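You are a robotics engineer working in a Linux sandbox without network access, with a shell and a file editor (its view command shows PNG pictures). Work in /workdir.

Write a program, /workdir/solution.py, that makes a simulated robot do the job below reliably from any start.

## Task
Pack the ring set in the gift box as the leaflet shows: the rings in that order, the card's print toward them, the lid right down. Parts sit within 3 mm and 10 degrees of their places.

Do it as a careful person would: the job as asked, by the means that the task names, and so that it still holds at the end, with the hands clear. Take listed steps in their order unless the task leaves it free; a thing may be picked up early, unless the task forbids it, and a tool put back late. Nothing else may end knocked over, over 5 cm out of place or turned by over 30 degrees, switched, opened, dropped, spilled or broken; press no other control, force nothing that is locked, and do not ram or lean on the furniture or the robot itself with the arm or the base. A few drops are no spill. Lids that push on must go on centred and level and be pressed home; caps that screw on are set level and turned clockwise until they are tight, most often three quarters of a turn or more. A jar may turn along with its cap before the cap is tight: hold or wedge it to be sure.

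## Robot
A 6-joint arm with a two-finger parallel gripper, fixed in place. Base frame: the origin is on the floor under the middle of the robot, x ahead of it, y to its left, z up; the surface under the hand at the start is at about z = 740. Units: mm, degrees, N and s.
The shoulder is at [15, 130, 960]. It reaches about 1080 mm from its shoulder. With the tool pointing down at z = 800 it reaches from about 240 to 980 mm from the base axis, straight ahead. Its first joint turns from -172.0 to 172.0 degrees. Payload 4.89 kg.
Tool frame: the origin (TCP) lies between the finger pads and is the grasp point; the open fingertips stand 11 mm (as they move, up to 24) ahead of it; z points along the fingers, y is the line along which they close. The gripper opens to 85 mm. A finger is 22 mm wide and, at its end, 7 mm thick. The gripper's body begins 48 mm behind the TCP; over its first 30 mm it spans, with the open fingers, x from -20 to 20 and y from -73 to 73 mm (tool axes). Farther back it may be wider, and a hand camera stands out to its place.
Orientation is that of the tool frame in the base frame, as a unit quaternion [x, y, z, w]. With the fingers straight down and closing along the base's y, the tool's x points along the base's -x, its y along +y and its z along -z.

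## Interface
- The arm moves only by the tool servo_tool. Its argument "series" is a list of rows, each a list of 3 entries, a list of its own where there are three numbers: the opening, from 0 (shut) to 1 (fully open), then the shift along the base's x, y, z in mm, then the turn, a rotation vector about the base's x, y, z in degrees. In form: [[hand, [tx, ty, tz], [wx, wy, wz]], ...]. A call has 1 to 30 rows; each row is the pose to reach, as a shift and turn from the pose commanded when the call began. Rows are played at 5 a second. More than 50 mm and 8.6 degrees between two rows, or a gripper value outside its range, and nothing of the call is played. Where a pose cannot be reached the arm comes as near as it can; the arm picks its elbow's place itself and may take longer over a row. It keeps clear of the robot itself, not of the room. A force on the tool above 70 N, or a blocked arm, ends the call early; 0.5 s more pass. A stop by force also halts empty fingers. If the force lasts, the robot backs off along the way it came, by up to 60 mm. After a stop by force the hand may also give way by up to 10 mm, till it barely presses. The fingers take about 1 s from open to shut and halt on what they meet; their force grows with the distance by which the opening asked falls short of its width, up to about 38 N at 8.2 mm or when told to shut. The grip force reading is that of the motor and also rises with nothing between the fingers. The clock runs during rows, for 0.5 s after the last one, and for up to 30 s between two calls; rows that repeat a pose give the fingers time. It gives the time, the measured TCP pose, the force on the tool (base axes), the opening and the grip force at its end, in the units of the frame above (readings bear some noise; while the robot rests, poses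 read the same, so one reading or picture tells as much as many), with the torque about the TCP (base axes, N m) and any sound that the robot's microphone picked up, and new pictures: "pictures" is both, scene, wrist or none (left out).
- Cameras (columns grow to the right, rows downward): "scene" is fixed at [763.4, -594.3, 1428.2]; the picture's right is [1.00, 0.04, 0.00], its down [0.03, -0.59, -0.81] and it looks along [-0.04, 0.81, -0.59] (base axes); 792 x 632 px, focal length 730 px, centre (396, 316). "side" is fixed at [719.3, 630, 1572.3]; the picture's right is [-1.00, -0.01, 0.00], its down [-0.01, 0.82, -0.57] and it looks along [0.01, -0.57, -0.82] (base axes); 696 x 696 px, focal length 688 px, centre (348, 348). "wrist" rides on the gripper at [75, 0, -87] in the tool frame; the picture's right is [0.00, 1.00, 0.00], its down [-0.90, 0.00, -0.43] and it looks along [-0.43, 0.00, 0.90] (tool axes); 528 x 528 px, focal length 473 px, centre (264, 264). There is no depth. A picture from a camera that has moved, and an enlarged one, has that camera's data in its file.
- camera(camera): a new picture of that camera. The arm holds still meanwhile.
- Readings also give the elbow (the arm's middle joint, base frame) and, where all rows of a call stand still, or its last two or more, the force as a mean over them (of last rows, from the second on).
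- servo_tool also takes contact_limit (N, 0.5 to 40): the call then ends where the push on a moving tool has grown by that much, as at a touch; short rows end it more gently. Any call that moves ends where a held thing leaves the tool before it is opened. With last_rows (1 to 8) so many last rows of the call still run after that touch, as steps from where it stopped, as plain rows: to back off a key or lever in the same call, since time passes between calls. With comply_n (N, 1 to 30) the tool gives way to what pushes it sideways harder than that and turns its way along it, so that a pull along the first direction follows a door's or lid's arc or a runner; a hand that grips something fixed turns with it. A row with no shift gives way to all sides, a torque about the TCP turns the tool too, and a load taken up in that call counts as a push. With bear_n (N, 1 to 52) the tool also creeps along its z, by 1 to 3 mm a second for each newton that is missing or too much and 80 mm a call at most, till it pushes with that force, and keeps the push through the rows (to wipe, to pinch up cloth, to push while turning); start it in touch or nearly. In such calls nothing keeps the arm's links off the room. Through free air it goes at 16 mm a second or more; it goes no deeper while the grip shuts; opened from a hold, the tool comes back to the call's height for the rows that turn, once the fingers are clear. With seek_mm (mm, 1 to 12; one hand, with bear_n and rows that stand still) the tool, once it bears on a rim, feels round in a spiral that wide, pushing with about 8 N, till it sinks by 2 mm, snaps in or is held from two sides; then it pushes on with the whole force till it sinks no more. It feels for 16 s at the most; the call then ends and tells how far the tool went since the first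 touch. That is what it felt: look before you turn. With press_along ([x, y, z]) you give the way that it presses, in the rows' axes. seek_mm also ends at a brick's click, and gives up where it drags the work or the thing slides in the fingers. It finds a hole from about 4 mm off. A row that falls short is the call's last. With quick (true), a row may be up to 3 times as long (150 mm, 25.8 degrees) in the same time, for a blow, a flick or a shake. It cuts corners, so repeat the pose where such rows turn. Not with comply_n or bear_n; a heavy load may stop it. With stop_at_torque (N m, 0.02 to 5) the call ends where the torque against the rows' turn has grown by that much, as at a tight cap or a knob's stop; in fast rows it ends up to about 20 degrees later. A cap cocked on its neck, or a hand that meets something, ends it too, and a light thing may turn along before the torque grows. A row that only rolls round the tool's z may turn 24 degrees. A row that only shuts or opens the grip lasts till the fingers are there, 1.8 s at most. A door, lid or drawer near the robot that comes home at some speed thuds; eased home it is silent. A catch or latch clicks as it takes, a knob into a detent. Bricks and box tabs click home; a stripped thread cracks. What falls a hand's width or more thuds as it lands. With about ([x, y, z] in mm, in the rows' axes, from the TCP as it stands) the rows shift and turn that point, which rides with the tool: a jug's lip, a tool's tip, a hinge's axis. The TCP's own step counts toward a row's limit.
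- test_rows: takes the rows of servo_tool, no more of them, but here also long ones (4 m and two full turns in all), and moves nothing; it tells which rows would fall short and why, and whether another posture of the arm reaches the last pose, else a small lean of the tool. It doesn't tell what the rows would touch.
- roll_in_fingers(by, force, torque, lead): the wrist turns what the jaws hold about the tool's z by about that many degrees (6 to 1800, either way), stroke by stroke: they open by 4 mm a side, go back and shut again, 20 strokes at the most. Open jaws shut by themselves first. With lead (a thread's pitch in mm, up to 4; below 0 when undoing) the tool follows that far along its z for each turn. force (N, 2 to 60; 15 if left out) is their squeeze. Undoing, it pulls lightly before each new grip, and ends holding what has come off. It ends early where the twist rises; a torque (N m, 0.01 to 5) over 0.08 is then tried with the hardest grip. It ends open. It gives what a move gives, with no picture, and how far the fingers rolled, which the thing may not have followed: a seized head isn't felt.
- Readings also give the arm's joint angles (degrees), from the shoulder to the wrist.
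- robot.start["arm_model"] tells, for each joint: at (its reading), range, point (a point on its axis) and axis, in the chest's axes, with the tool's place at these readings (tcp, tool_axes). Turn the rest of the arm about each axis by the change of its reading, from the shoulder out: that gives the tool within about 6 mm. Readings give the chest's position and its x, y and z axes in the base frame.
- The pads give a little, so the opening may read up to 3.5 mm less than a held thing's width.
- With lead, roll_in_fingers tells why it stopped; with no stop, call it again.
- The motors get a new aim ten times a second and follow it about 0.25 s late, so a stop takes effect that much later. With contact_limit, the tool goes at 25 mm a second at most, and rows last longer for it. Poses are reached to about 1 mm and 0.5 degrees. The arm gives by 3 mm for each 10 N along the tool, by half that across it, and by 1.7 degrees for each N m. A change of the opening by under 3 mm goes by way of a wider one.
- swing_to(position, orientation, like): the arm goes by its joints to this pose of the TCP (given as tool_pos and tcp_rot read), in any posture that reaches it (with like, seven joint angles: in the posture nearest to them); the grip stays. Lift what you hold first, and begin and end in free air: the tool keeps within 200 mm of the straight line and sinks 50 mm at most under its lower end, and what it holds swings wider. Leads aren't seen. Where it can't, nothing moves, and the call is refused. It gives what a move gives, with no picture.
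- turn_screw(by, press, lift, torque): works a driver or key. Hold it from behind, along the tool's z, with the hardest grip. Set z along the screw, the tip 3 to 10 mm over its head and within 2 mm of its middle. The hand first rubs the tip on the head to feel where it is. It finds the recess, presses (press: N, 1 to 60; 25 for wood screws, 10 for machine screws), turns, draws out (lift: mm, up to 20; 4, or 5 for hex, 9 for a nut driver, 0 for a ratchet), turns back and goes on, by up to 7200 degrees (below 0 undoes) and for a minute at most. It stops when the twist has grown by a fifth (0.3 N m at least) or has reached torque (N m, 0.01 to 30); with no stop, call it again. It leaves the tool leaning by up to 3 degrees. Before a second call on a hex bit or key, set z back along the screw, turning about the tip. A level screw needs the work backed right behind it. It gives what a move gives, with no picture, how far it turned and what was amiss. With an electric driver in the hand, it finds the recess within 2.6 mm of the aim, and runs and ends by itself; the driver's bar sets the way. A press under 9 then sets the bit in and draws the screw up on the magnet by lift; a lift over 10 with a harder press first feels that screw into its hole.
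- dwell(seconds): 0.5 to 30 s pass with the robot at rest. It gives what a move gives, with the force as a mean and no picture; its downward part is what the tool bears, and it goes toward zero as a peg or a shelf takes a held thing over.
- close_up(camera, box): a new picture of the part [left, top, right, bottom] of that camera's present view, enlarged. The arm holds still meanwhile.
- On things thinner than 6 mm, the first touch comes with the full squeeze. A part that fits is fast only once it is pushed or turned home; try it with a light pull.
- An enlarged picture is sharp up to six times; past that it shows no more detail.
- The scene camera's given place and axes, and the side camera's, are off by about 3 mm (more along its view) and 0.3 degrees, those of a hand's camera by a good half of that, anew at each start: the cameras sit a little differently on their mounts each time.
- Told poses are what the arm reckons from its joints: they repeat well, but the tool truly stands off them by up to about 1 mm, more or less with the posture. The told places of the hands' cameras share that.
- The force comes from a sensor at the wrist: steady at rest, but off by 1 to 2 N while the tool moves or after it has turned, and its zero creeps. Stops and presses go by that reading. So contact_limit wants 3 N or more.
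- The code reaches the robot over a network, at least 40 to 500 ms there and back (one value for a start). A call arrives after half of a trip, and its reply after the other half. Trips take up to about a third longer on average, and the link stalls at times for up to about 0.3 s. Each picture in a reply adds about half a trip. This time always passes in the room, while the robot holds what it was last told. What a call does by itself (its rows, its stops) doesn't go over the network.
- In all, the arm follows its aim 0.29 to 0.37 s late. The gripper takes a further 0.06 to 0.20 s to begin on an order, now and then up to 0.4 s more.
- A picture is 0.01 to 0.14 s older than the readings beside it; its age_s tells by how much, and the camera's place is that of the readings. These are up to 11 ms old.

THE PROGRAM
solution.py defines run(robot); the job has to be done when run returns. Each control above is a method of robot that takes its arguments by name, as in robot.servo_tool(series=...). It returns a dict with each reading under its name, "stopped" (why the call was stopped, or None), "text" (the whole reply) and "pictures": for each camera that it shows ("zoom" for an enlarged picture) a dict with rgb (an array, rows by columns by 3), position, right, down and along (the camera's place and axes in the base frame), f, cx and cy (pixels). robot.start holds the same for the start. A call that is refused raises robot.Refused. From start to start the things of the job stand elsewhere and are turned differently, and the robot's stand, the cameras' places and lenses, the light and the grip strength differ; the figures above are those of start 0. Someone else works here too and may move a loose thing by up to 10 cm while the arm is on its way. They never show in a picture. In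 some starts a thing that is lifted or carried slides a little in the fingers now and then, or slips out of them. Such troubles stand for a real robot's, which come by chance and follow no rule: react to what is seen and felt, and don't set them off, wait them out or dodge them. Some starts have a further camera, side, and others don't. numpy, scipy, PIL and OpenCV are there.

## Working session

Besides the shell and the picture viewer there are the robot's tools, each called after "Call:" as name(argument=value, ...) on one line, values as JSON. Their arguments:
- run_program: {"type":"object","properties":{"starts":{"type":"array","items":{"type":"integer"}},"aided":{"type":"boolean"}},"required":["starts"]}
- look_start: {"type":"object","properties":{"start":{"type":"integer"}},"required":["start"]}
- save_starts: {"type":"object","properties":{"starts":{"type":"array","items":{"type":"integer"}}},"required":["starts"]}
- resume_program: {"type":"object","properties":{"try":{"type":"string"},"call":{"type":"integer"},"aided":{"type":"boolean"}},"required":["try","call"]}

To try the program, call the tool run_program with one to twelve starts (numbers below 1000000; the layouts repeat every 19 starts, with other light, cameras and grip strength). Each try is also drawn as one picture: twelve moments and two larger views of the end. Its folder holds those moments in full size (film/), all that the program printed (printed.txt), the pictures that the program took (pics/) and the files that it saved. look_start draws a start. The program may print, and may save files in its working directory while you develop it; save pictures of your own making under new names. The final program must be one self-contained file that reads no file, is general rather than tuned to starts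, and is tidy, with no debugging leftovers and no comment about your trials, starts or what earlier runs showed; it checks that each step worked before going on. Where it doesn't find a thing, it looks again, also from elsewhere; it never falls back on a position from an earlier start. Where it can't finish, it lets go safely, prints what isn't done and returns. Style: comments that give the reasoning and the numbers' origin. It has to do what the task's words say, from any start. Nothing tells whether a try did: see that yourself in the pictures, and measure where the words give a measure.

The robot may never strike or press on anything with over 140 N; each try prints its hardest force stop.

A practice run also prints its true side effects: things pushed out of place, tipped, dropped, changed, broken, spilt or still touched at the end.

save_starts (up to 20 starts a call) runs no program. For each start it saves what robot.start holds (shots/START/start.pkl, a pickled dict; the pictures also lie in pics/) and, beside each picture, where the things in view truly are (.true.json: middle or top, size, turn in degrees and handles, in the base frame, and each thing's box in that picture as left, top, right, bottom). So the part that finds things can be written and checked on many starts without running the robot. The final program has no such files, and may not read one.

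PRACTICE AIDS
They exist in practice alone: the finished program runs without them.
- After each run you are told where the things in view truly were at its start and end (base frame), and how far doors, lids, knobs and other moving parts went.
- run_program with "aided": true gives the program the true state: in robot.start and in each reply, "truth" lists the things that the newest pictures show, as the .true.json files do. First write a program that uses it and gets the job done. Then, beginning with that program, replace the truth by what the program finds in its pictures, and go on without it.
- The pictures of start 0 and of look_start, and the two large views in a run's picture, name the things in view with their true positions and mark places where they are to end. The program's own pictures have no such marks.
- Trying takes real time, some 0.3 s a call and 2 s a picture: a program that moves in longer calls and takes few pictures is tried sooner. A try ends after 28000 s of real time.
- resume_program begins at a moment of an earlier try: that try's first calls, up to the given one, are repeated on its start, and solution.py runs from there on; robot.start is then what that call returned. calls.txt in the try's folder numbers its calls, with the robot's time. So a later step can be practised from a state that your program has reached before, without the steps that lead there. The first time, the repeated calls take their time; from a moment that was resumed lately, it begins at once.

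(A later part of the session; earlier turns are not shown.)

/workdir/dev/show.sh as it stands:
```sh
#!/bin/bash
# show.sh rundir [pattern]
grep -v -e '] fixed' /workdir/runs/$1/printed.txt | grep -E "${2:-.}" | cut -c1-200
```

```bash
cd /workdir/dev; ./show.sh 013_start0 | grep -v -e 'NOTE stopped in row .*as much' -e '] target' -e '] home' | sed -n 20,120p | cut -c1-170
```

```text
[70 177s] expect pad #10 0.96/2 at [663.7 326.5 764. ] yaw -81.2 tilt 0.2 TRUE [663.0, 325.0, 763.0] -81.0 0 d [-0.07 -0.03  0.8  -0.   -0.12  0.  ]
[70 177s] plan pad 13 w 48.0 spare 16 cost 0 slants 0 0 goal [832.02 182.09 767.41]
[73 184s] last pad #11 0.96/1 at [663.8 326.2 763.8] yaw -81.2 tilt 0.2 TRUE [663.0, 325.0, 763.0] -81.0 0 d [ 0.24  0.07 -0.1  -0.   -0.   -0.  ]
[76 190s] gripped pad w 48.0 22.0 F [-0.2, 0.0, 0.1]
[82 196s] held pad #13 0.91/3 at [831.8 182.6 788.7] yaw -45.2 tilt 0.6 TRUE [831.0, 181.0, 788.0] -45.0 0 d [-0.15  0.11 -0.84  0.1   0.34 -0.15]
[84 202s] settled 0 [-0.24  0.13  0.  ] w 48.0 21.5 F [0.2, 0.3, 0.1]
[85 207s] lowered pad [ 0.16  0.13  0.39  0.14 -0.26 -0.11] w 48.0 21.4 F [-1.1, -0.4, 3.5]
[93 222s] expect pad #14 0.82/2 at [832.4 182.6 767.9] yaw -45.1 tilt 0.4 TRUE [832.0, 182.0, 767.0] -45.0 0 d [ 0.    0.36  0.05 -0.68  0.08  0.11]
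The pad is in its place.
[99 235s] stock green w 85.2 0.0 F [-3.4, 1.7, -3.1]
[103 245s] expect green #15 0.91/2 at [673.8  60.  754.1] yaw 45.6 tilt 173.1 TRUE [673.0, 59.0, 753.0] -134.0 173 d [-0.1   0.15 -0.    0.14  0.52 -0.22]
[107 254s] expect green #16 0.92/2 at [673.6  60.1 754. ] yaw 45.8 tilt 173.5 TRUE [673.0, 59.0, 753.0] -134.0 173 d [-0.1  -0.17  0.09 -0.02  0.53 -0.15]
[107 254s] plan green inf
[107 254s] plan green inf
[107 254s] plan green 104 w 20.8 spare 9 cost 21 slants 26 69 goal [775.16  97.45 756.05]
[110 290s] last green #17 0.92/1 at [674.   60.4 753.9] yaw 45.8 tilt 173.5 TRUE [673.0, 59.0, 753.0] -134.0 173 d [ 0.49  0.08  0.01 -0.   -0.    0.  ]
[113 297s] gripped green w 20.7 22.3 F [-0.2, 0.0, 0.3]
[118 312s] held green #18 0.95/1 at [775.9 100.1 771. ] yaw 163.9 tilt 80.8 TRUE [775.0, 100.0, 771.0] -16.0 81 d [ 0.06  0.1   0.35 -0.   -0.7  -0.15]
[120 316s] settled 0 [0. 0. 0.] w 20.7 22.2 F [0.2, 0.0, 0.1]
[121 318s] lowered green [ 0.2  -0.1  -0.46 -0.23  0.23  0.42] w 20.7 22.1 F [0.3, 0.0, 0.7]
[130 338s] expect green #19 0.95/2 at [775.4 100.8 756.8] yaw 165.9 tilt 80.1 TRUE [775.0, 100.0, 756.0] -14.0 81 d [ 0.64  0.72  0.39 -1.17  0.43  0.23]
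[130 338s] plan green inf
[130 338s] plan green 59 w 20.8 spare 9 cost 21 slants 40 40 goal [775.16  97.45 762.81]
[135 355s] last green #20 0.97/1 at [775.4 100.8 756.8] yaw 165.9 tilt 80.1 TRUE [775.0, 100.0, 756.0] -14.0 81 d [ 0.04 -0.06  0.   -0.   -0.    0.  ]
[138 362s] gripped green w 20.7 22.0 F [0.0, -0.3, -0.1]
[142 371s] held green #21 0.92/1 at [775.5  96.9 781.2] yaw -165.1 tilt 0.6 TRUE [775.0, 96.0, 780.0] 14.0 1 d [-0.04 -0.39  0.47  0.14  0.1  -0.34]
[148 381s] settled 4 [-0.61  0.47 -0.  ] w 20.7 21.9 F [0.0, 0.2, -0.7]
[149 383s] lowered green [-0.61  0.47  0.52  0.01 -0.07 -0.05] w 20.7 22.1 F [-0.1, 0.5, 0.6]
[157 399s] expect green #22 0.92/2 at [774.3  98.2 766.4] yaw -165.1 tilt 0.8 TRUE [774.0, 97.0, 766.0] 14.0 0 d [ 0.14 -0.36 -0.14 -0.45  0.58 -0.06]
[157 399s] plan green 4 w 11 spare 9 cost 0 slants 1 0 goal [800.42 204.82 777.85]
[160 404s] last green #23 0.88/1 at [774.1  98.3 766.4] yaw -165.1 tilt 0.8 TRUE [774.0, 97.0, 766.0] 14.0 0 d [ 0.16 -0.13 -0.02 -0.    0.   -0.  ]
[163 410s] gripped green w 11.1 20.4 F [0.2, 0.4, -0.1]
[169 417s] held green #25 0.74/3 at [800.2 205.1 802.5] yaw 134.1 tilt 0.9 TRUE [800.0, 204.0, 802.0] -46.0 1 d [ 0.65 -0.01  0.03 -0.03 -0.66 -0.9 ]
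[171 423s] settled 0 [ 0.22 -0.15  0.  ] w 11.1 21.1 F [0.3, 0.1, -0.2]
[172 428s] lowered green [ 0.02 -0.35  0.65 -0.04  0.05 -0.13] w 11.1 20.2 F [0.1, -0.6, 1.0]
[180 442s] expect green #26 0.85/2 at [800.3 204.5 780.9] yaw 134.9 tilt 0.3 TRUE [800.0, 204.0, 781.0] -45.0 0 d [ 0.23 -0.41 -0.78  0.21  0.21  0.07]
The green ring is in its place.
[187 459s] stock card w 85.2 0.0 F [4.6, -0.4, 3.0]
[192 472s] expect card #27 0.83/2 at [856.9   8.6 772.7] yaw -45.0 tilt 1.0 TRUE [856.0, 8.0, 771.0] -45.0 0 d [ 0.02  0.14  0.59  0.12 -0.15 -0.12]
[196 482s] expect orange #28 0.96/2 at [587.5 221.2 750.1] yaw 139.8 tilt 48.5 TRUE [587.0, 220.0, 750.0] -40.0 49 d [-0.11 -0.55 -0.46  0.31 -0.24  0.08]
[196 482s] plan orange inf
[196 482s] plan orange 36 w 20.8 spare 9 cost 21 slants 19 30 goal [775.16  97.45 762.81]
[199 489s] last orange #29 0.96/1 at [587.9 221.4 750. ] yaw 139.8 tilt 48.5 TRUE [587.0, 220.0, 750.0] -40.0 49 d [-0.18 -0.38  0.23 -0.   -0.    0.  ]
[202 496s] gripped orange w 20.7 21.7 F [0.2, 0.3, 0.0]
[205 502s] held orange #30 0.93/1 at [774.4  97.2 780.9] yaw 135.6 tilt 0.9 TRUE [774.0, 96.0, 781.0] -44.0 1 d [ 0.05  0.08  0.33  0.04 -0.76  0.35]
[211 512s] settled 4 [ 0.51  0.43 -0.  ] w 20.7 22.1 F [0.3, 0.1, -0.4]
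[212 514s] lowered orange [0.41 0.33 0.05 0.07 0.15 0.22] w 20.7 22.5 F [-0.3, -0.4, 0.8]
[220 531s] expect orange #31 0.93/2 at [775.3  98.  765.9] yaw 135.6 tilt 0.8 TRUE [775.0, 97.0, 766.0] -45.0 0 d [ 0.31  0.02 -0.1  -0.38 -0.53  0.36]
[220 531s] plan orange 2 w 11 spare 9 cost 0 slants 1 0 goal [818.42 186.77 777.85]
[223 536s] last orange #32 0.87/1 at [774.9  98.  766. ] yaw 135.6 tilt 0.8 TRUE [775.0, 97.0, 766.0] -45.0 0 d [ 0.2   0.24  0.03  0.    0.   -0.01]
[226 543s] gripped orange w 11.1 22.6 F [0.2, -0.3, 0.1]
[232 548s] held orange #34 0.78/3 at [818.7 186.4 801.9] yaw 134.6 tilt 1.5 TRUE [818.0, 185.0, 801.0] -45.0 1 d [ 0.14 -0.39  0.47 -1.39  0.24 -0.36]
[234 554s] settled 0 [-0.19  0.4   0.  ] w 11.1 22.7 F [0.0, -0.1, 0.0]
[235 558s] lowered orange [-0.09  0.4   0.01  0.28 -0.06 -0.32] w 11.1 22.6 F [0.0, 0.1, 0.9]
[243 573s] expect orange #35 0.75/2 at [818.5 187.3 781.1] yaw 135.3 tilt 0.8 TRUE [818.0, 186.0, 781.0] -45.0 0 d [ 0.06 -0.26  0.07 -0.49 -0.02  0.69]
The orange ring is in its place.
[253 596s] expect purple #36 0.93/2 at [720.2 179.3 766.1] yaw 94.5 tilt 0.2 TRUE [720.0, 178.0, 766.0] -86.0 0 d [ 0.01  0.08 -0.05 -0.05  0.35  0.11]
[253 596s] plan purple 5 w 11 spare 9 cost 0 slants 0 0 goal [836.43 168.71 777.85]
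[256 603s] last purple #37 0.88/1 at [720.3 179.2 766.1] yaw 94.5 tilt 0.2 TRUE [720.0, 178.0, 766.0] -86.0 0 d [-0.09 -0.11 -0.01  0.   -0.    0.  ]
[259 609s] gripped purple w 11.1 21.8 F [0.3, 0.2, 0.3]
[265 615s] held purple #39 0.78/3 at [836.9 169.1 801.8] yaw 134.5 tilt 1.4 TRUE [836.0, 168.0, 801.0] -45.0 1 d [-0.48 -0.42 -0.17 -1.44 -0.17 -0.21]
[267 621s] settled 0 [-0.34  0.09  0.  ] w 11.1 22.1 F [0.1, 0.3, 0.6]
[268 625s] lowered purple [-0.04 -0.31  0.3   0.11 -0.1  -0.04] w 11.1 22.5 F [0.0, 0.5, 0.8]
[276 641s] expect purple #40 0.81/2 at [836.5 168.6 781. ] yaw 134.6 tilt 0.2 TRUE [836.0, 168.0, 781.0] -45.0 0 d [ 0.05  0.05 -0.34  0.34 -0.03 -0.23]
The purple ring is in its place.
[282 653s] stock card w 84.9 0.0 F [-2.8, 1.8, -2.4]
[287 666s] expect card #41 0.85/2 at [856.7   8.5 772.7] yaw -45.0 tilt 0.7 TRUE [856.0, 8.0, 771.0] -45.0 0 d [-0.06 -0.25 -0.01 -0.31 -0.    0.01]
[291 676s] expect teal #42 0.93/2 at [610.3 149.7 744.2] yaw 139.4 tilt 80.2 TRUE [610.0, 149.0, 744.0] -40.0 81 d [-0.33 -0.06  0.15 -0.72 -0.17  0.15]
[291 676s] plan teal inf
[291 676s] plan teal 57 w 20.8 spare 9 cost 21 slants 40 40 goal [775.16  97.45 762.81]
[294 684s] last teal #43 0.97/1 at [610.3 149.9 744.1] yaw 139.4 tilt 80.2 TRUE [610.0, 149.0, 744.0] -40.0 81 d [ 0.11 -0.11  0.16 -0.   -0.    0.  ]
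[297 691s] gripped teal w 20.7 21.8 F [0.2, 0.2, -0.2]
[301 700s] held teal #44 0.82/1 at [774.2  97.  780.9] yaw 165.3 tilt 0.8 TRUE [774.0, 96.0, 780.0] -14.0 1 d [ 0.05  0.01  0.02  0.66 -0.39  0.32]
[303 704s] settled 0 [ 0.12 -0.11  0.  ] w 20.7 22.0 F [0.0, 0.0, -0.2]
[304 707s] lowered teal [ 0.32 -0.31  0.75  0.    0.07 -0.25] w 20.7 22.0 F [-0.2, -0.3, 0.4]
[312 723s] expect teal #45 0.93/2 at [775.5  96.8 766.1] yaw 165.4 tilt 0.5 TRUE [775.0, 96.0, 766.0] -15.0 0 d [-0.09  0.29 -0.68  0.17  0.57  0.65]
[312 723s] plan teal 2 w 11 spare 9 cost 0 slants 1 0 goal [854.44 150.66 777.85]
[315 728s] last teal #46 0.85/1 at [775.4  97.  766.1] yaw 165.4 tilt 0.5 TRUE [775.0, 96.0, 766.0] -15.0 0 d [ 0.17 -0.1   0.03  0.    0.   -0.  ]
[318 735s] gripped teal w 10.8 19.3 F [-0.3, 0.5, -0.4]
[324 740s] held teal #48 0.75/3 at [854.  151.1 802.5] yaw 134.7 tilt 1.5 TRUE [854.0, 150.0, 802.0] -45.0 1 d [ 0.18  0.32  0.72  1.67 -0.47 -0.57]
[330 752s] settled 4 [0.28 0.58 0.  ] w 10.8 19.4 F [-0.1, -0.7, 0.2]
[331 757s] lowered teal [ 0.08  0.48  0.1  -0.16 -0.13 -0.17] w 10.8 19.5 F [-0.4, 0.2, 3.3]
[339 772s] expect teal #49 0.78/2 at [854.5 151.1 781.3] yaw 135.1 tilt 0.4 TRUE [854.0, 150.0, 781.0] -45.0 0 d [0.21 0.05 0.19 0.09 0.16 0.33]
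The teal ring is in its place.
[345 785s] stock card w 85.2 0.0 F [-2.7, 2.0, -2.7]
[350 798s] expect card #50 0.85/2 at [856.8   8.6 772.4] yaw -45.0 tilt 0.7 TRUE [856.0, 8.0, 771.0] -45.0 0 d [ 0.04  0.12 -0.27 -0.01  0.02  0.03]
[354 808s] expect card #51 0.86/2 at [856.7   8.9 772.1] yaw -45.2 tilt 1.7 TRUE [856.0, 8.0, 771.0] -45.0 0 d [-0.28  0.17 -0.3  -2.39 -0.06 -0.18]
[354 808s] plan card 13 w 1.1 spare 7 cost 0 slants 2 0 goal [843.71 193.98 783.45]
[357 814s] last card #52 0.85/1 at [856.5   8.6 772.1] yaw -45.2 tilt 1.7 TRUE [856.0, 8.0, 771.0] -45.0 0 d [-0.02 -0.4  -0.    0.01  0.    0.02]
[360 820s] gripped card w 0.9 30.8 F [0.4, 0.0, 0.2]
[366 826s] held card #54 0.76/3 at [843.6 194.4 803.2] yaw -44.9 tilt 0.7 TRUE [843.0, 193.0, 803.0] -45.0 0 d [-0.09  0.03 -0.9   0.3   0.09  0.37]
[372 837s] settled 4 [-0.49  0.35 -0.  ] w 0.9 30.3 F [-0.2, 0.1, -0.3]
[373 842s] lowered card [ 0.21  0.25 -0.15  0.11  0.04  0.29] w 0.9 30.7 F [-0.3, -0.1, 0.8]
[381 858s] expect card #55 0.96/2 at [843.8 194.  783.4] yaw -45.3 tilt 0.1 TRUE [844.0, 193.0, 783.0] -45.0 0 d [-0.01 -0.29  0.07 -0.04  0.04 -0.48]
The card is in its place.
[386 870s] expect pad #56 1.00/2 at [832.6 182.8 767.5] yaw -45.1 tilt 0.0 TRUE [832.0, 182.0, 767.0] -45.0 0 d [ 0.05  0.15  0.1  -0.28 -0.12  0.01]
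[390 878s] expect green #57 0.79/2 at [800.3 204.4 781.2] yaw 135.1 tilt 1.1 TRUE [800.0, 204.0, 781.0] -45.0 0 d [-0.06  0.07  0.33  0.78 -0.04  0.27]
[394 886s] expect orange #58 0.84/2 at [818.7 187.1 781.1] yaw 135.0 tilt 0.7 TRUE [818.0, 186.0, 781.0] -45.0 0 d [-0.26 -0.01  0.    0.04  0.36 -0.26]
[398 894s] expect purple #59 0.84/2 at [836.5 168.5 781. ] yaw 135.2 tilt 0.5 TRUE [836.0, 168.0, 781.0] -45.0 0 d [-0.11  0.13  0.02  0.02  0.49  0.56]
[402 903s] expect teal #60 0.78/2 at [854.6 150.8 781.5] yaw 135.3 tilt 0.5 TRUE [854.0, 150.0, 781.0] -45.0 0 d [-0.34  0.1   0.12  0.16  0.06  0.16]
[407 913s] expect card #61 0.96/2 at [844.  194.  783.7] yaw -45.2 tilt 0.1 TRUE [844.0, 193.0, 783.0] -45.0 0 d [ 0.12  0.14  0.29 -0.08 -0.11  0.04]
```

View /workdir/runs/013_start0/film.png

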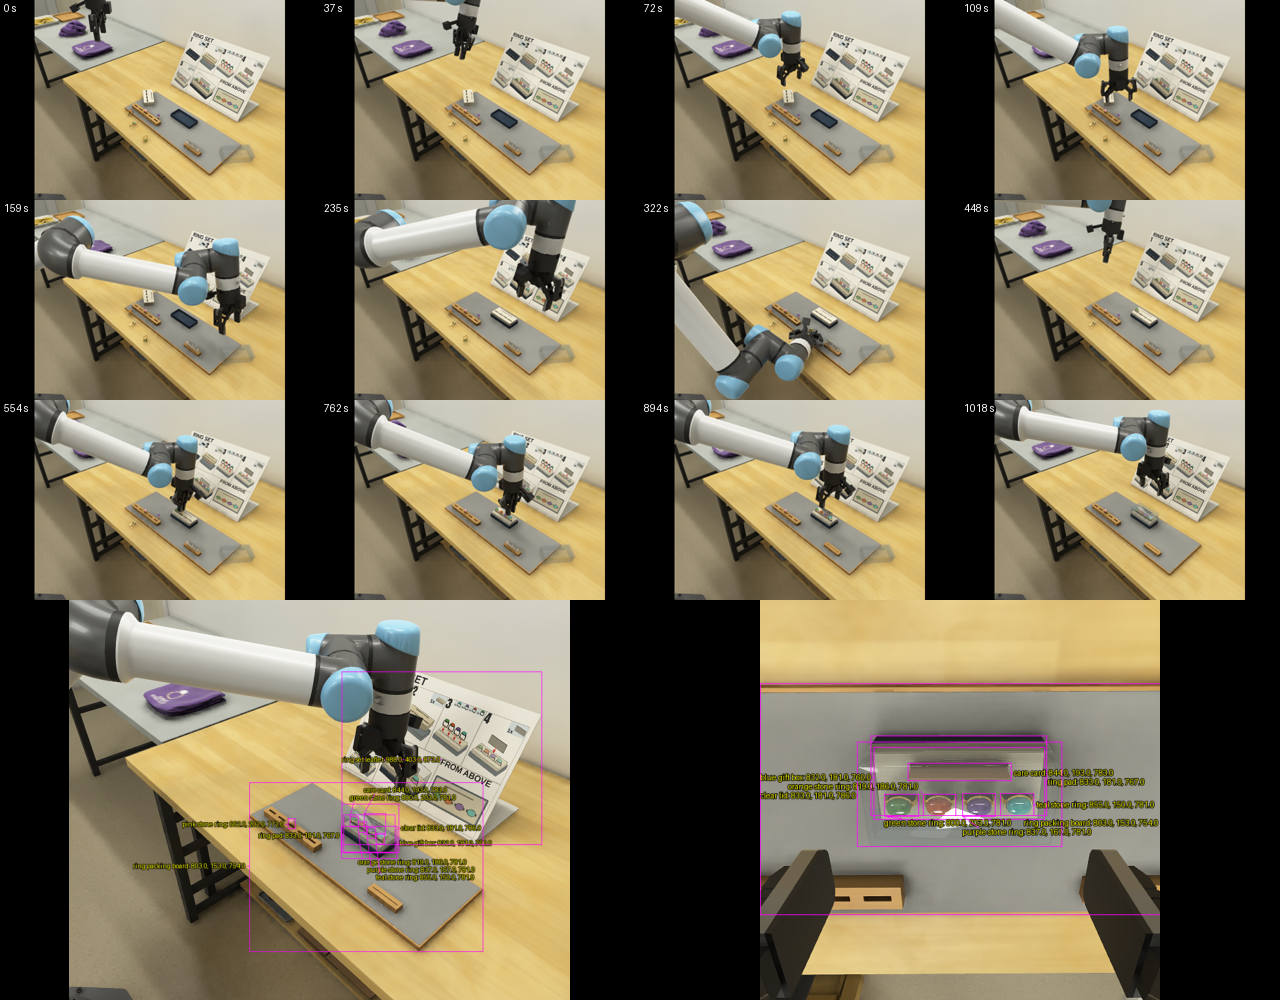

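Call:
run_program(starts=[40,44,46,48], aided=true)

```text
start 40: the program ran to its end; ended at 1075 s after 478 calls; force stops 0; side effects: none; picture: runs/014_start40/film.png
truly, at the start (base frame, mm): ring pad middle [765.0, 256.0, 763.0], turned 145.0 degrees; green stone ring middle [690.0, 30.0, 744.0], turned 62.0 degrees; orange stone ring middle [656.0, 116.0, 744.0], turned 81.0 degrees; purple stone ring middle [700.0, 5.0, 744.0], turned -25.0 degrees; teal stone ring middle [677.0, 59.0, 754.0], turned -99.0 degrees; care card middle [927.0, -63.0, 771.0], turned -45.0 degrees; clear lid middle [1037.0, -31.0, 770.0], turned 59.0 degrees; pink stone ring middle [733.0, 132.0, 772.0], turned -45.0 degrees
truly, at the end (base frame, mm): ring pad middle [903.0, 110.0, 767.0], turned -45.0 degrees; green stone ring middle [871.0, 132.0, 781.0], turned -45.0 degrees; orange stone ring middle [889.0, 114.0, 781.0], turned -46.0 degrees; purple stone ring middle [907.0, 96.0, 781.0], turned -46.0 degrees; teal stone ring middle [925.0, 78.0, 781.0], turned -45.0 degrees; care card middle [914.0, 121.0, 783.0], turned -45.0 degrees; clear lid middle [903.0, 110.0, 786.0], turned -45.0 degrees; blue gift box middle [903.0, 110.0, 760.0], turned -45.0 degrees; ring packing board middle [874.0, 82.0, 754.0], turned -45.0 degrees; pink stone ring middle [733.0, 132.0, 772.0], turned -45.0 degrees; ring set leaflet middle [1081.0, 238.0, 873.0], turned -44.0 degrees
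07.0, 96.0, 781.0] -46.0 0 d [ 0.14  0.25 -0.38 -0.28 -0.11 -0.26]
[419 932s] home purple [-0.36 -0.08  0.13 -0.25  0.18 -0.38] w 85.2 0.1 F [-2.5, 10.3, -1.5]
[423 940s] expect teal #59 0.80/2 at [925.2  77.9 780.3] yaw -45.5 tilt 0.2 TRUE [925.0, 78.0, 781.0] -46.0 0 d [-0.13  0.13  0.04  0.31  0.1  -0.18]
[423 940s] home teal [ 0.16 -0.27  0.61 -0.06  0.17 -0.09] w 85.2 0.1 F [-0.9, 6.4, -1.0]
[428 951s] expect card #60 0.95/2 at [914.5 121.6 782.8] yaw -45.1 tilt 0.1 TRUE [914.0, 121.0, 783.0] -45.0 0 d [ 0.15  0.12  0.15  0.09  0.01 -0.04]
[428 951s] home card [-0.18 -0.25  0.71  0.05 -0.04  0.32] w 85.2 0.0 F [0.6, -1.1, 0.3]
[439 978s] expect lid #61 0.93/2 at [1036.9  -30.8  770.2] yaw 58.8 tilt 0.2 TRUE [1037.0, -31.0, 770.0] 59.0 0 d [ 0.02  0.15 -0.17 -0.15 -0.14  0.08]
[439 978s] home lid [-194.25    4.03  -15.37    0.16    0.14  -75.8 ] w 85.2 0.0 F [-0.4, 2.5, -0.6]
[439 978s] plan lid 56 w 55.0 spare 16 cost 22 slants 32 32 goal [903.39 110.37 785.58]
   [443] NOTE stopped in row 10: the force on the tool changed by as much as was ask {}
[443 994s] pressed lid [-0.19  0.53 22.67 -0.13  0.    0.08] w 0.0 17.1 F [0.3, -0.4, 0.6]
[447 1000s] last lid #62 0.80/1 at [1036.9  -31.1  770.2] yaw 58.8 tilt 0.2 TRUE [1037.0, -31.0, 770.0] 59.0 0 d [-0.22 -0.17 -0.04  0.   -0.   -0.01]
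[450 1008s] gripped lid w 55.2 12.4 F [-1.0, -0.1, 0.6]
[457 1028s] target pad #63 0.72/1 at [903.4 110.2 766.1] yaw -45.4 tilt 0.2 TRUE [902.0, 110.0, 767.0] -46.0 0 d [ 0.15 -0.15  0.   -0.   -0.   -0.02]
[458 1028s] fixed scene 0.03 [ 0.43 -0.68  1.39  0.1   0.09  0.03]
[459 1028s] fixed side 0.59 [ 0.64 -0.14  1.29 -0.14  0.01 -0.06]
[459 1028s] held lid #64 0.84/1 at [903.2 110.1 822.2] yaw -45.4 tilt 1.0 TRUE [903.0, 110.0, 823.0] -45.0 0 d [ 0.06  0.03 -0.4  -0.19 -0.52  0.43]
[465 1041s] settled 4 [-0.07 -0.01  0.  ] w 55.2 12.7 F [-0.1, -0.4, -0.1]
   [466] NOTE stopped in row 17: the force on the tool changed by as much as was ask {}
[466 1046s] lowered lid [ 0.03  0.39  0.32 -0.42 -0.17 -0.06] w 55.2 12.6 F [0.2, 0.6, 0.1]
   [472] NOTE stopped in row 20: the force on the tool changed by as much as was ask {}
[472 1062s] pressed lid [-0.07  0.35 11.78 -0.08 -0.12  0.1 ] w 0.0 12.0 F [0.0, -0.1, 1.5]
[478 1074s] expect lid #65 0.75/2 at [904.  109.8 786.2] yaw -45.2 tilt 0.4 TRUE [903.0, 110.0, 786.0] -45.0 0 d [ 0.79 -0.09  0.24 -0.22  0.6   0.26]
[478 1074s] home lid [ 0.84 -0.02  0.65 -0.39  0.19  0.18] w 85.2 0.1 F [0.8, -4.1, 0.6]
The lid is in its place.

start 44: the program ran to its end; ended at 837 s after 429 calls; force stops 0; side effects: none; picture: runs/014_start44/film.png
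truly, at the start (base frame, mm): ring pad middle [741.0, 18.0, 763.0], turned 33.0 degrees; green stone ring middle [664.0, 193.0, 766.0], turned 0.0 degrees; orange stone ring middle [592.0, 230.0, 751.0], turned 26.0 degrees; purple stone ring middle [711.0, 134.0, 766.0], turned 53.0 degrees; teal stone ring middle [576.0, 134.0, 744.0], turned -49.0 degrees; care card middle [856.0, -63.0, 771.0], turned -45.0 degrees; clear lid middle [970.0, 78.0, 768.0], turned 54.0 degrees; pink stone ring middle [662.0, 132.0, 772.0], turned -45.0 degrees; ring packing board middle [803.0, 82.0, 754.0], turned -45.0 degrees; blue gift box middle [832.0, 110.0, 760.0], turned -45.0 degrees
truly, at the end (base frame, mm): ring pad middle [832.0, 111.0, 767.0], turned -45.0 degrees; green stone ring middle [800.0, 133.0, 781.0], turned -45.0 degrees; orange stone ring middle [818.0, 115.0, 781.0], turned 135.0 degrees; purple stone ring middle [836.0, 97.0, 781.0], turned 134.0 degrees; teal stone ring middle [855.0, 79.0, 781.0], turned -45.0 degrees; care card middle [844.0, 123.0, 783.0], turned -45.0 degrees; clear lid middle [832.0, 111.0, 786.0], turned 135.0 degrees; blue gift box middle [832.0, 111.0, 760.0], turned -45.0 degrees; ring packing board middle [803.0, 82.0, 754.0], turned -45.0 degrees; pink stone ring middle [662.0, 132.0, 772.0], turned -45.0 degrees; ring set leaflet middle [1045.0, 277.0, 873.0], turned -51.0 degrees
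row 16: the force on the tool changed by as much as was ask {}
[367 701s] pressed lid [ 0.75 -0.34 23.53 -0.36 -0.14 -0.07] w 0.0 22.1 F [0.3, -0.5, 0.3]
[371 706s] last lid #54 0.85/1 at [969.1  77.7 768.2] yaw 53.6 tilt 9.6 TRUE [970.0, 78.0, 768.0] 54.0 10 d [-0.18 -0.06 -0.04 -0.    0.   -0.  ]
[374 713s] gripped lid w 54.9 18.5 F [0.1, 0.0, -0.2]
   [376] NOTE stopped in row 8: the held thing left the tool; the commanded pose is  {}
Trying again: stopped in row 8: the held thing left the tool.
[387 740s] stock lid w 85.2 0.1 F [-8.1, 0.5, 3.7]
[391 757s] measure lid #55 0.85/2 at [970.3  76.7 768.1] yaw 67.5 tilt 8.9 TRUE [971.0, 76.0, 768.0] 67.0 9
[395 766s] expect lid #56 0.85/2 at [970.2  76.7 768.3] yaw 67.5 tilt 9.0 TRUE [971.0, 76.0, 768.0] 67.0 9 d [-0.11  0.09  0.13  0.03  0.04 -0.04]
[395 766s] home lid [-122.98  -74.14  -17.78    7.84    5.38  -67.64] w 85.2 0.0 F [-9.4, 0.5, 4.5]
[395 766s] plan lid 26 w 55.0 spare 16 cost 14 slants 12 20 goal [830.77 111.18 786.07]
   [399] NOTE stopped in row 15: the force on the tool changed by as much as was ask {}
[399 782s] pressed lid [ 1.04 -0.61 23.58 -0.21  0.12  0.08] w 0.0 25.2 F [0.0, -0.5, 1.2]
[403 787s] last lid #57 0.80/1 at [970.1  76.4 768.3] yaw 67.4 tilt 9.0 TRUE [971.0, 76.0, 768.0] 67.0 9 d [-0.23 -0.07 -0.    0.    0.   -0.01]
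[406 794s] gripped lid w 55.2 19.0 F [0.0, 1.3, -0.7]
[410 800s] target pad #58 0.83/1 at [831.2 111.1 766.6] yaw -45.0 tilt 0.1 TRUE [832.0, 111.0, 767.0] -45.0 0 d [ 0.36  0.22 -0.   -0.    0.   -0.  ]
[411 800s] fixed scene 0.49 [ 0.8   0.81 -1.82 -0.23  0.23  0.04]
[412 800s] fixed side 0.78 [-0.14 -0.16 -1.09  0.1   0.08 -0.05]
[412 800s] held lid #59 0.81/2 at [831.3 111.  822.4] yaw 135.6 tilt 0.4 TRUE [832.0, 111.0, 823.0] 135.0 0 d [ 0.05  0.03 -0.06 -0.21 -0.2   0.8 ]
[416 807s] settled 2 [-0.17 -0.06  0.  ] w 55.2 18.8 F [-0.1, 1.5, 0.0]
   [417] NOTE stopped in row 17: the force on the tool changed by as much as was ask {}
[417 811s] lowered lid [ 0.13 -0.06  0.14  0.18  0.15  0.2 ] w 55.2 18.7 F [-0.4, -0.9, 0.8]
   [423] NOTE stopped in row 20: the force on the tool changed by as much as was ask {}
[423 825s] pressed lid [ 0.46 -0.21 11.51  0.18 -0.18  0.13] w 0.0 25.4 F [-0.3, 0.6, 1.3]
[429 836s] expect lid #60 0.80/2 at [830.9 111.4 786.4] yaw 134.6 tilt 0.3 TRUE [832.0, 111.0, 786.0] 135.0 0 d [ 0.44 -0.02  0.16 -0.27  0.22 -0.62]
[429 836s] home lid [ 0.03 -0.28  0.33 -0.3  -0.01 -0.42] w 85.2 0.0 F [2.6, 0.7, -1.6]
The lid is in its place.

start 46: the program ran to its end; ended at 875 s after 414 calls; force stops 0; side effects: none; picture: runs/014_start46/film.png
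truly, at the start (base frame, mm): ring pad middle [585.0, 210.0, 763.0], turned -125.0 degrees; green stone ring middle [474.0, -3.0, 744.0], turned 163.0 degrees; orange stone ring middle [420.0, 99.0, 744.0], turned -147.0 degrees; purple stone ring middle [600.0, 107.0, 766.0], turned 8.0 degrees; teal stone ring middle [472.0, 165.0, 766.0], turned 28.0 degrees; care card middle [750.0, -98.0, 771.0], turned -45.0 degrees; clear lid middle [832.0, -5.0, 770.0], turned -172.0 degrees; pink stone ring middle [556.0, 96.0, 772.0], turned -45.0 degrees; ring packing board middle [697.0, 47.0, 754.0], turned -45.0 degrees; blue gift box middle [725.0, 75.0, 760.0], turned -45.0 degrees
truly, at the end (base frame, mm): ring pad middle [726.0, 76.0, 767.0], turned -45.0 degrees; green stone ring middle [694.0, 98.0, 781.0], turned 135.0 degrees; orange stone ring middle [712.0, 81.0, 781.0], turned 135.0 degrees; purple stone ring middle [730.0, 63.0, 781.0], turned -45.0 degrees; teal stone ring middle [748.0, 44.0, 781.0], turned -44.0 degrees; care card middle [738.0, 87.0, 783.0], turned -45.0 degrees; clear lid middle [726.0, 76.0, 786.0], turned 135.0 degrees; blue gift box middle [726.0, 75.0, 760.0], turned -45.0 degrees; ring packing board middle [697.0, 47.0, 754.0], turned -45.0 degrees; pink stone ring middle [556.0, 96.0, 772.0], turned -45.0 degrees; ring set leaflet middle [949.0, 256.0, 873.0], turned -45.0 degrees
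2.1 781.3] yaw 135.6 tilt 0.5 TRUE [730.0, 63.0, 781.0] -45.0 0 d [ 0.29 -0.24  0.16  0.55 -0.44  0.32]
[363 767s] home purple [ 0.62  0.07 -0.2   0.48 -0.09  0.26] w 84.7 0.1 F [-2.8, 6.1, 3.8]
[367 774s] expect teal #51 0.83/2 at [748.6  44.1 781.4] yaw 136.4 tilt 0.1 TRUE [748.0, 44.0, 781.0] -44.0 0 d [ 0.53  0.05  0.18 -0.13 -0.42  0.68]
[367 774s] home teal [ 0.38 -0.07 -0.07  0.09 -0.11  1.07] w 84.7 0.1 F [-1.8, 4.0, 2.0]
[372 784s] expect card #52 0.97/2 at [738.2  86.7 783.7] yaw -44.7 tilt 0.3 TRUE [737.0, 87.0, 783.0] -45.0 0 d [-0.06  0.14  0.06  0.02  0.1  -0.01]
[372 784s] home card [ 0.47  0.07 -0.22  0.34 -0.04 -0.01] w 84.7 0.1 F [0.0, -1.4, -0.6]
[383 810s] expect lid #53 0.85/2 at [833.1  -5.2 771.5] yaw 8.4 tilt 0.4 TRUE [832.0, -5.0, 770.0] -172.0 0 d [-0.1   0.43  0.17  0.09 -0.1   0.07]
[383 810s] home lid [132.59  17.52 -15.87   0.32  -0.21  53.08] w 84.7 0.0 F [-0.2, 1.1, 0.4]
[383 810s] plan lid 4 w 55.0 spare 16 cost 0 slants 0 0 goal [726.56  75.65 787.38]
   [386] NOTE stopped in row 12: the force on the tool changed by as much as was ask {}
[386 819s] pressed lid [ 0.02  0.13 23.25 -0.09 -0.05  0.  ] w 0.0 22.5 F [0.2, 0.5, 0.8]
[390 825s] last lid #54 0.79/1 at [832.9  -5.3 771.4] yaw 8.4 tilt 0.4 TRUE [832.0, -5.0, 770.0] -172.0 0 d [-0.24 -0.06 -0.08  0.    0.    0.  ]
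[393 832s] gripped lid w 54.7 16.7 F [0.0, 0.4, 0.0]
[397 838s] target pad #55 0.75/1 at [726.4  75.7 767.9] yaw -44.7 tilt 0.5 TRUE [726.0, 76.0, 767.0] -45.0 0 d [-0.12 -0.19 -0.    0.    0.    0.04]
[398 838s] fixed scene 0.55 [ 0.97 -3.07 -7.01  0.17  0.07 -0.13]
[399 838s] fixed side 0.97 [-0.7  -0.54 -1.68  0.06 -0.17  0.08]
[399 838s] held lid #56 0.63/2 at [726.8  75.2 823.7] yaw -44.6 tilt 0.7 TRUE [726.0, 76.0, 823.0] 136.0 1 d [ 0.17 -0.04 -1.01 -0.33  0.18 -0.14]
[401 844s] settled 0 [-0.25  0.17 -0.  ] w 54.7 17.6 F [-0.5, -0.5, -0.5]
   [402] NOTE stopped in row 17: the force on the tool changed by as much as was ask {}
[402 848s] lowered lid [-0.05  0.17 -0.29 -0.28 -0.06 -0.24] w 54.7 16.8 F [-0.2, 0.8, 0.8]
   [408] NOTE stopped in row 19: the force on the tool changed by as much as was ask {}
[408 863s] pressed lid [ 0.5   0.16 11.51  0.07  0.15  0.14] w 0.0 23.2 F [0.3, -0.7, 1.1]
[414 875s] expect lid #57 0.71/2 at [726.8  75.9 787.4] yaw -44.8 tilt 1.1 TRUE [726.0, 76.0, 786.0] 135.0 0 d [ 0.2   0.54  0.36 -0.88 -0.15  0.12]
[414 875s] home lid [ 0.    0.38  0.06 -1.04 -0.39 -0.08] w 85.2 0.0 F [0.8, -3.2, -1.8]
The lid is in its place.

start 48: the program ran to its end; ended at 706 s after 358 calls; force stops 0; side effects: none; picture: runs/014_start48/film.png
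truly, at the start (base frame, mm): ring pad middle [708.0, 228.0, 763.0], turned -52.0 degrees; green stone ring middle [660.0, 22.0, 766.0], turned -77.0 degrees; orange stone ring middle [673.0, 107.0, 766.0], turned 68.0 degrees; purple stone ring middle [756.0, -12.0, 766.0], turned 77.0 degrees; teal stone ring middle [641.0, 144.0, 766.0], turned 117.0 degrees; care card middle [856.0, -134.0, 771.0], turned -45.0 degrees; clear lid middle [1037.0, -71.0, 768.0], turned 157.0 degrees; pink stone ring middle [662.0, 61.0, 772.0], turned -45.0 degrees
truly, at the end (base frame, mm): ring pad middle [832.0, 39.0, 767.0], turned -46.0 degrees; green stone ring middle [800.0, 61.0, 781.0], turned -46.0 degrees; orange stone ring middle [818.0, 43.0, 781.0], turned 134.0 degrees; purple stone ring middle [836.0, 25.0, 781.0], turned 134.0 degrees; teal stone ring middle [854.0, 7.0, 781.0], turned 134.0 degrees; care card middle [844.0, 50.0, 783.0], turned -46.0 degrees; clear lid middle [832.0, 39.0, 786.0], turned 134.0 degrees; blue gift box middle [832.0, 40.0, 760.0], turned -45.0 degrees; ring packing board middle [803.0, 11.0, 754.0], turned -45.0 degrees; pink stone ring middle [662.0, 61.0, 772.0], turned -45.0 degrees; ring set leaflet middle [1049.0, 192.0, 873.0], turned -42.0 degrees
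ct card #44 0.94/2 at [843.4  49.5 783. ] yaw -45.5 tilt 0.4 TRUE [843.0, 51.0, 783.0] -45.0 0 d [ 0.1  -0.37  0.09 -0.94 -0.1   0.02]
[307 607s] home card [ 0.57 -0.52  0.36 -0.35 -0.03 -0.21] w 85.0 0.0 F [0.1, -0.8, -0.4]
[318 632s] expect lid #45 0.94/2 at [1037.1  -72.3  767.6] yaw 157.4 tilt 11.2 TRUE [1037.0, -71.0, 768.0] 157.0 11 d [-0.21  0.1  -0.09  0.51 -0.05  0.03]
[318 632s] home lid [-223.29  -67.67  -18.5    10.7    -3.6    23.1 ] w 85.0 0.1 F [-1.5, 0.5, 0.4]
[318 632s] plan lid 59 w 55.0 spare 16 cost 39 slants 17 20 goal [831.98  38.99 786.11]
   [321] NOTE stopped in row 14: the force on the tool changed by as much as was ask {}
[321 642s] pressed lid [ 1.39  4.42 23.63 -0.21 -0.17  0.08] w 0.0 22.7 F [0.3, 0.3, 0.5]
[325 648s] last lid #46 0.79/1 at [1037.2  -72.2  767.6] yaw 157.3 tilt 11.2 TRUE [1037.0, -71.0, 768.0] 157.0 11 d [-0.08 -0.1   0.03 -0.   -0.   -0.04]
[328 655s] gripped lid w 55.3 18.1 F [0.0, 0.3, 1.0]
[332 662s] target pad #47 0.68/1 at [832.   38.9 766.6] yaw -45.3 tilt 0.2 TRUE [832.0, 40.0, 767.0] -45.0 0 d [ 0.06 -0.1   0.   -0.    0.    0.02]
[333 662s] fixed scene 0.73 [ 0.08 -0.93 -0.14 -0.05 -0.07 -0.07]
[334 662s] fixed side 0.96 [-1.1  -0.52 -5.99  0.   -0.01 -0.02]
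[334 662s] held lid #48 0.74/3 at [830.8  39.4 820.6] yaw 134.8 tilt 3.9 TRUE [830.0, 41.0, 821.0] 135.0 4 d [ 0.88 -0.11 -2.55 -0.25 -3.62  0.14]
[337 665s] target pad #49 0.69/1 at [831.8  38.9 766.6] yaw -45.3 tilt 0.2 TRUE [832.0, 40.0, 767.0] -45.0 0 d [-0.07 -0.2  -0.   -0.    0.    0.02]
[338 665s] fixed scene 0.70 [-0.03 -0.87 -0.07 -0.04 -0.07 -0.07]
[339 665s] fixed side 0.94 [-0.93 -0.5  -5.85  0.02 -0.01  0.02]
[339 665s] held lid #50 0.68/3 at [832.3  38.8 823. ] yaw 134.8 tilt 0.4 TRUE [832.0, 40.0, 823.0] 135.0 0 d [ 0.15 -0.02  0.17 -0.15 -0.04  0.03]
[345 676s] settled 4 [ 0.9  -0.92  0.  ] w 54.9 18.2 F [0.0, 0.0, -0.6]
   [346] NOTE stopped in row 17: the force on the tool changed by as much as was ask {}
[346 680s] lowered lid [ 0.5  -0.52  0.28  0.23 -0.03 -0.34] w 54.9 18.0 F [0.2, 0.1, 0.4]
   [352] NOTE stopped in row 19: the force on the tool changed by as much as was ask {}
[352 694s] pressed lid [-0.3  -0.07 11.46 -0.06 -0.16  0.01] w 0.0 17.3 F [0.3, 0.1, 1.7]
[358 706s] expect lid #51 0.63/2 at [832.   38.5 786.4] yaw 134.3 tilt 0.1 TRUE [832.0, 39.0, 786.0] 134.0 0 d [ 0.24 -0.01  0.08  0.13  0.27 -0.06]
[358 706s] home lid [-0.35  0.32  0.27 -0.05  0.13 -0.38] w 85.0 0.1 F [1.8, -0.8, -1.1]
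The lid is in its place.
```

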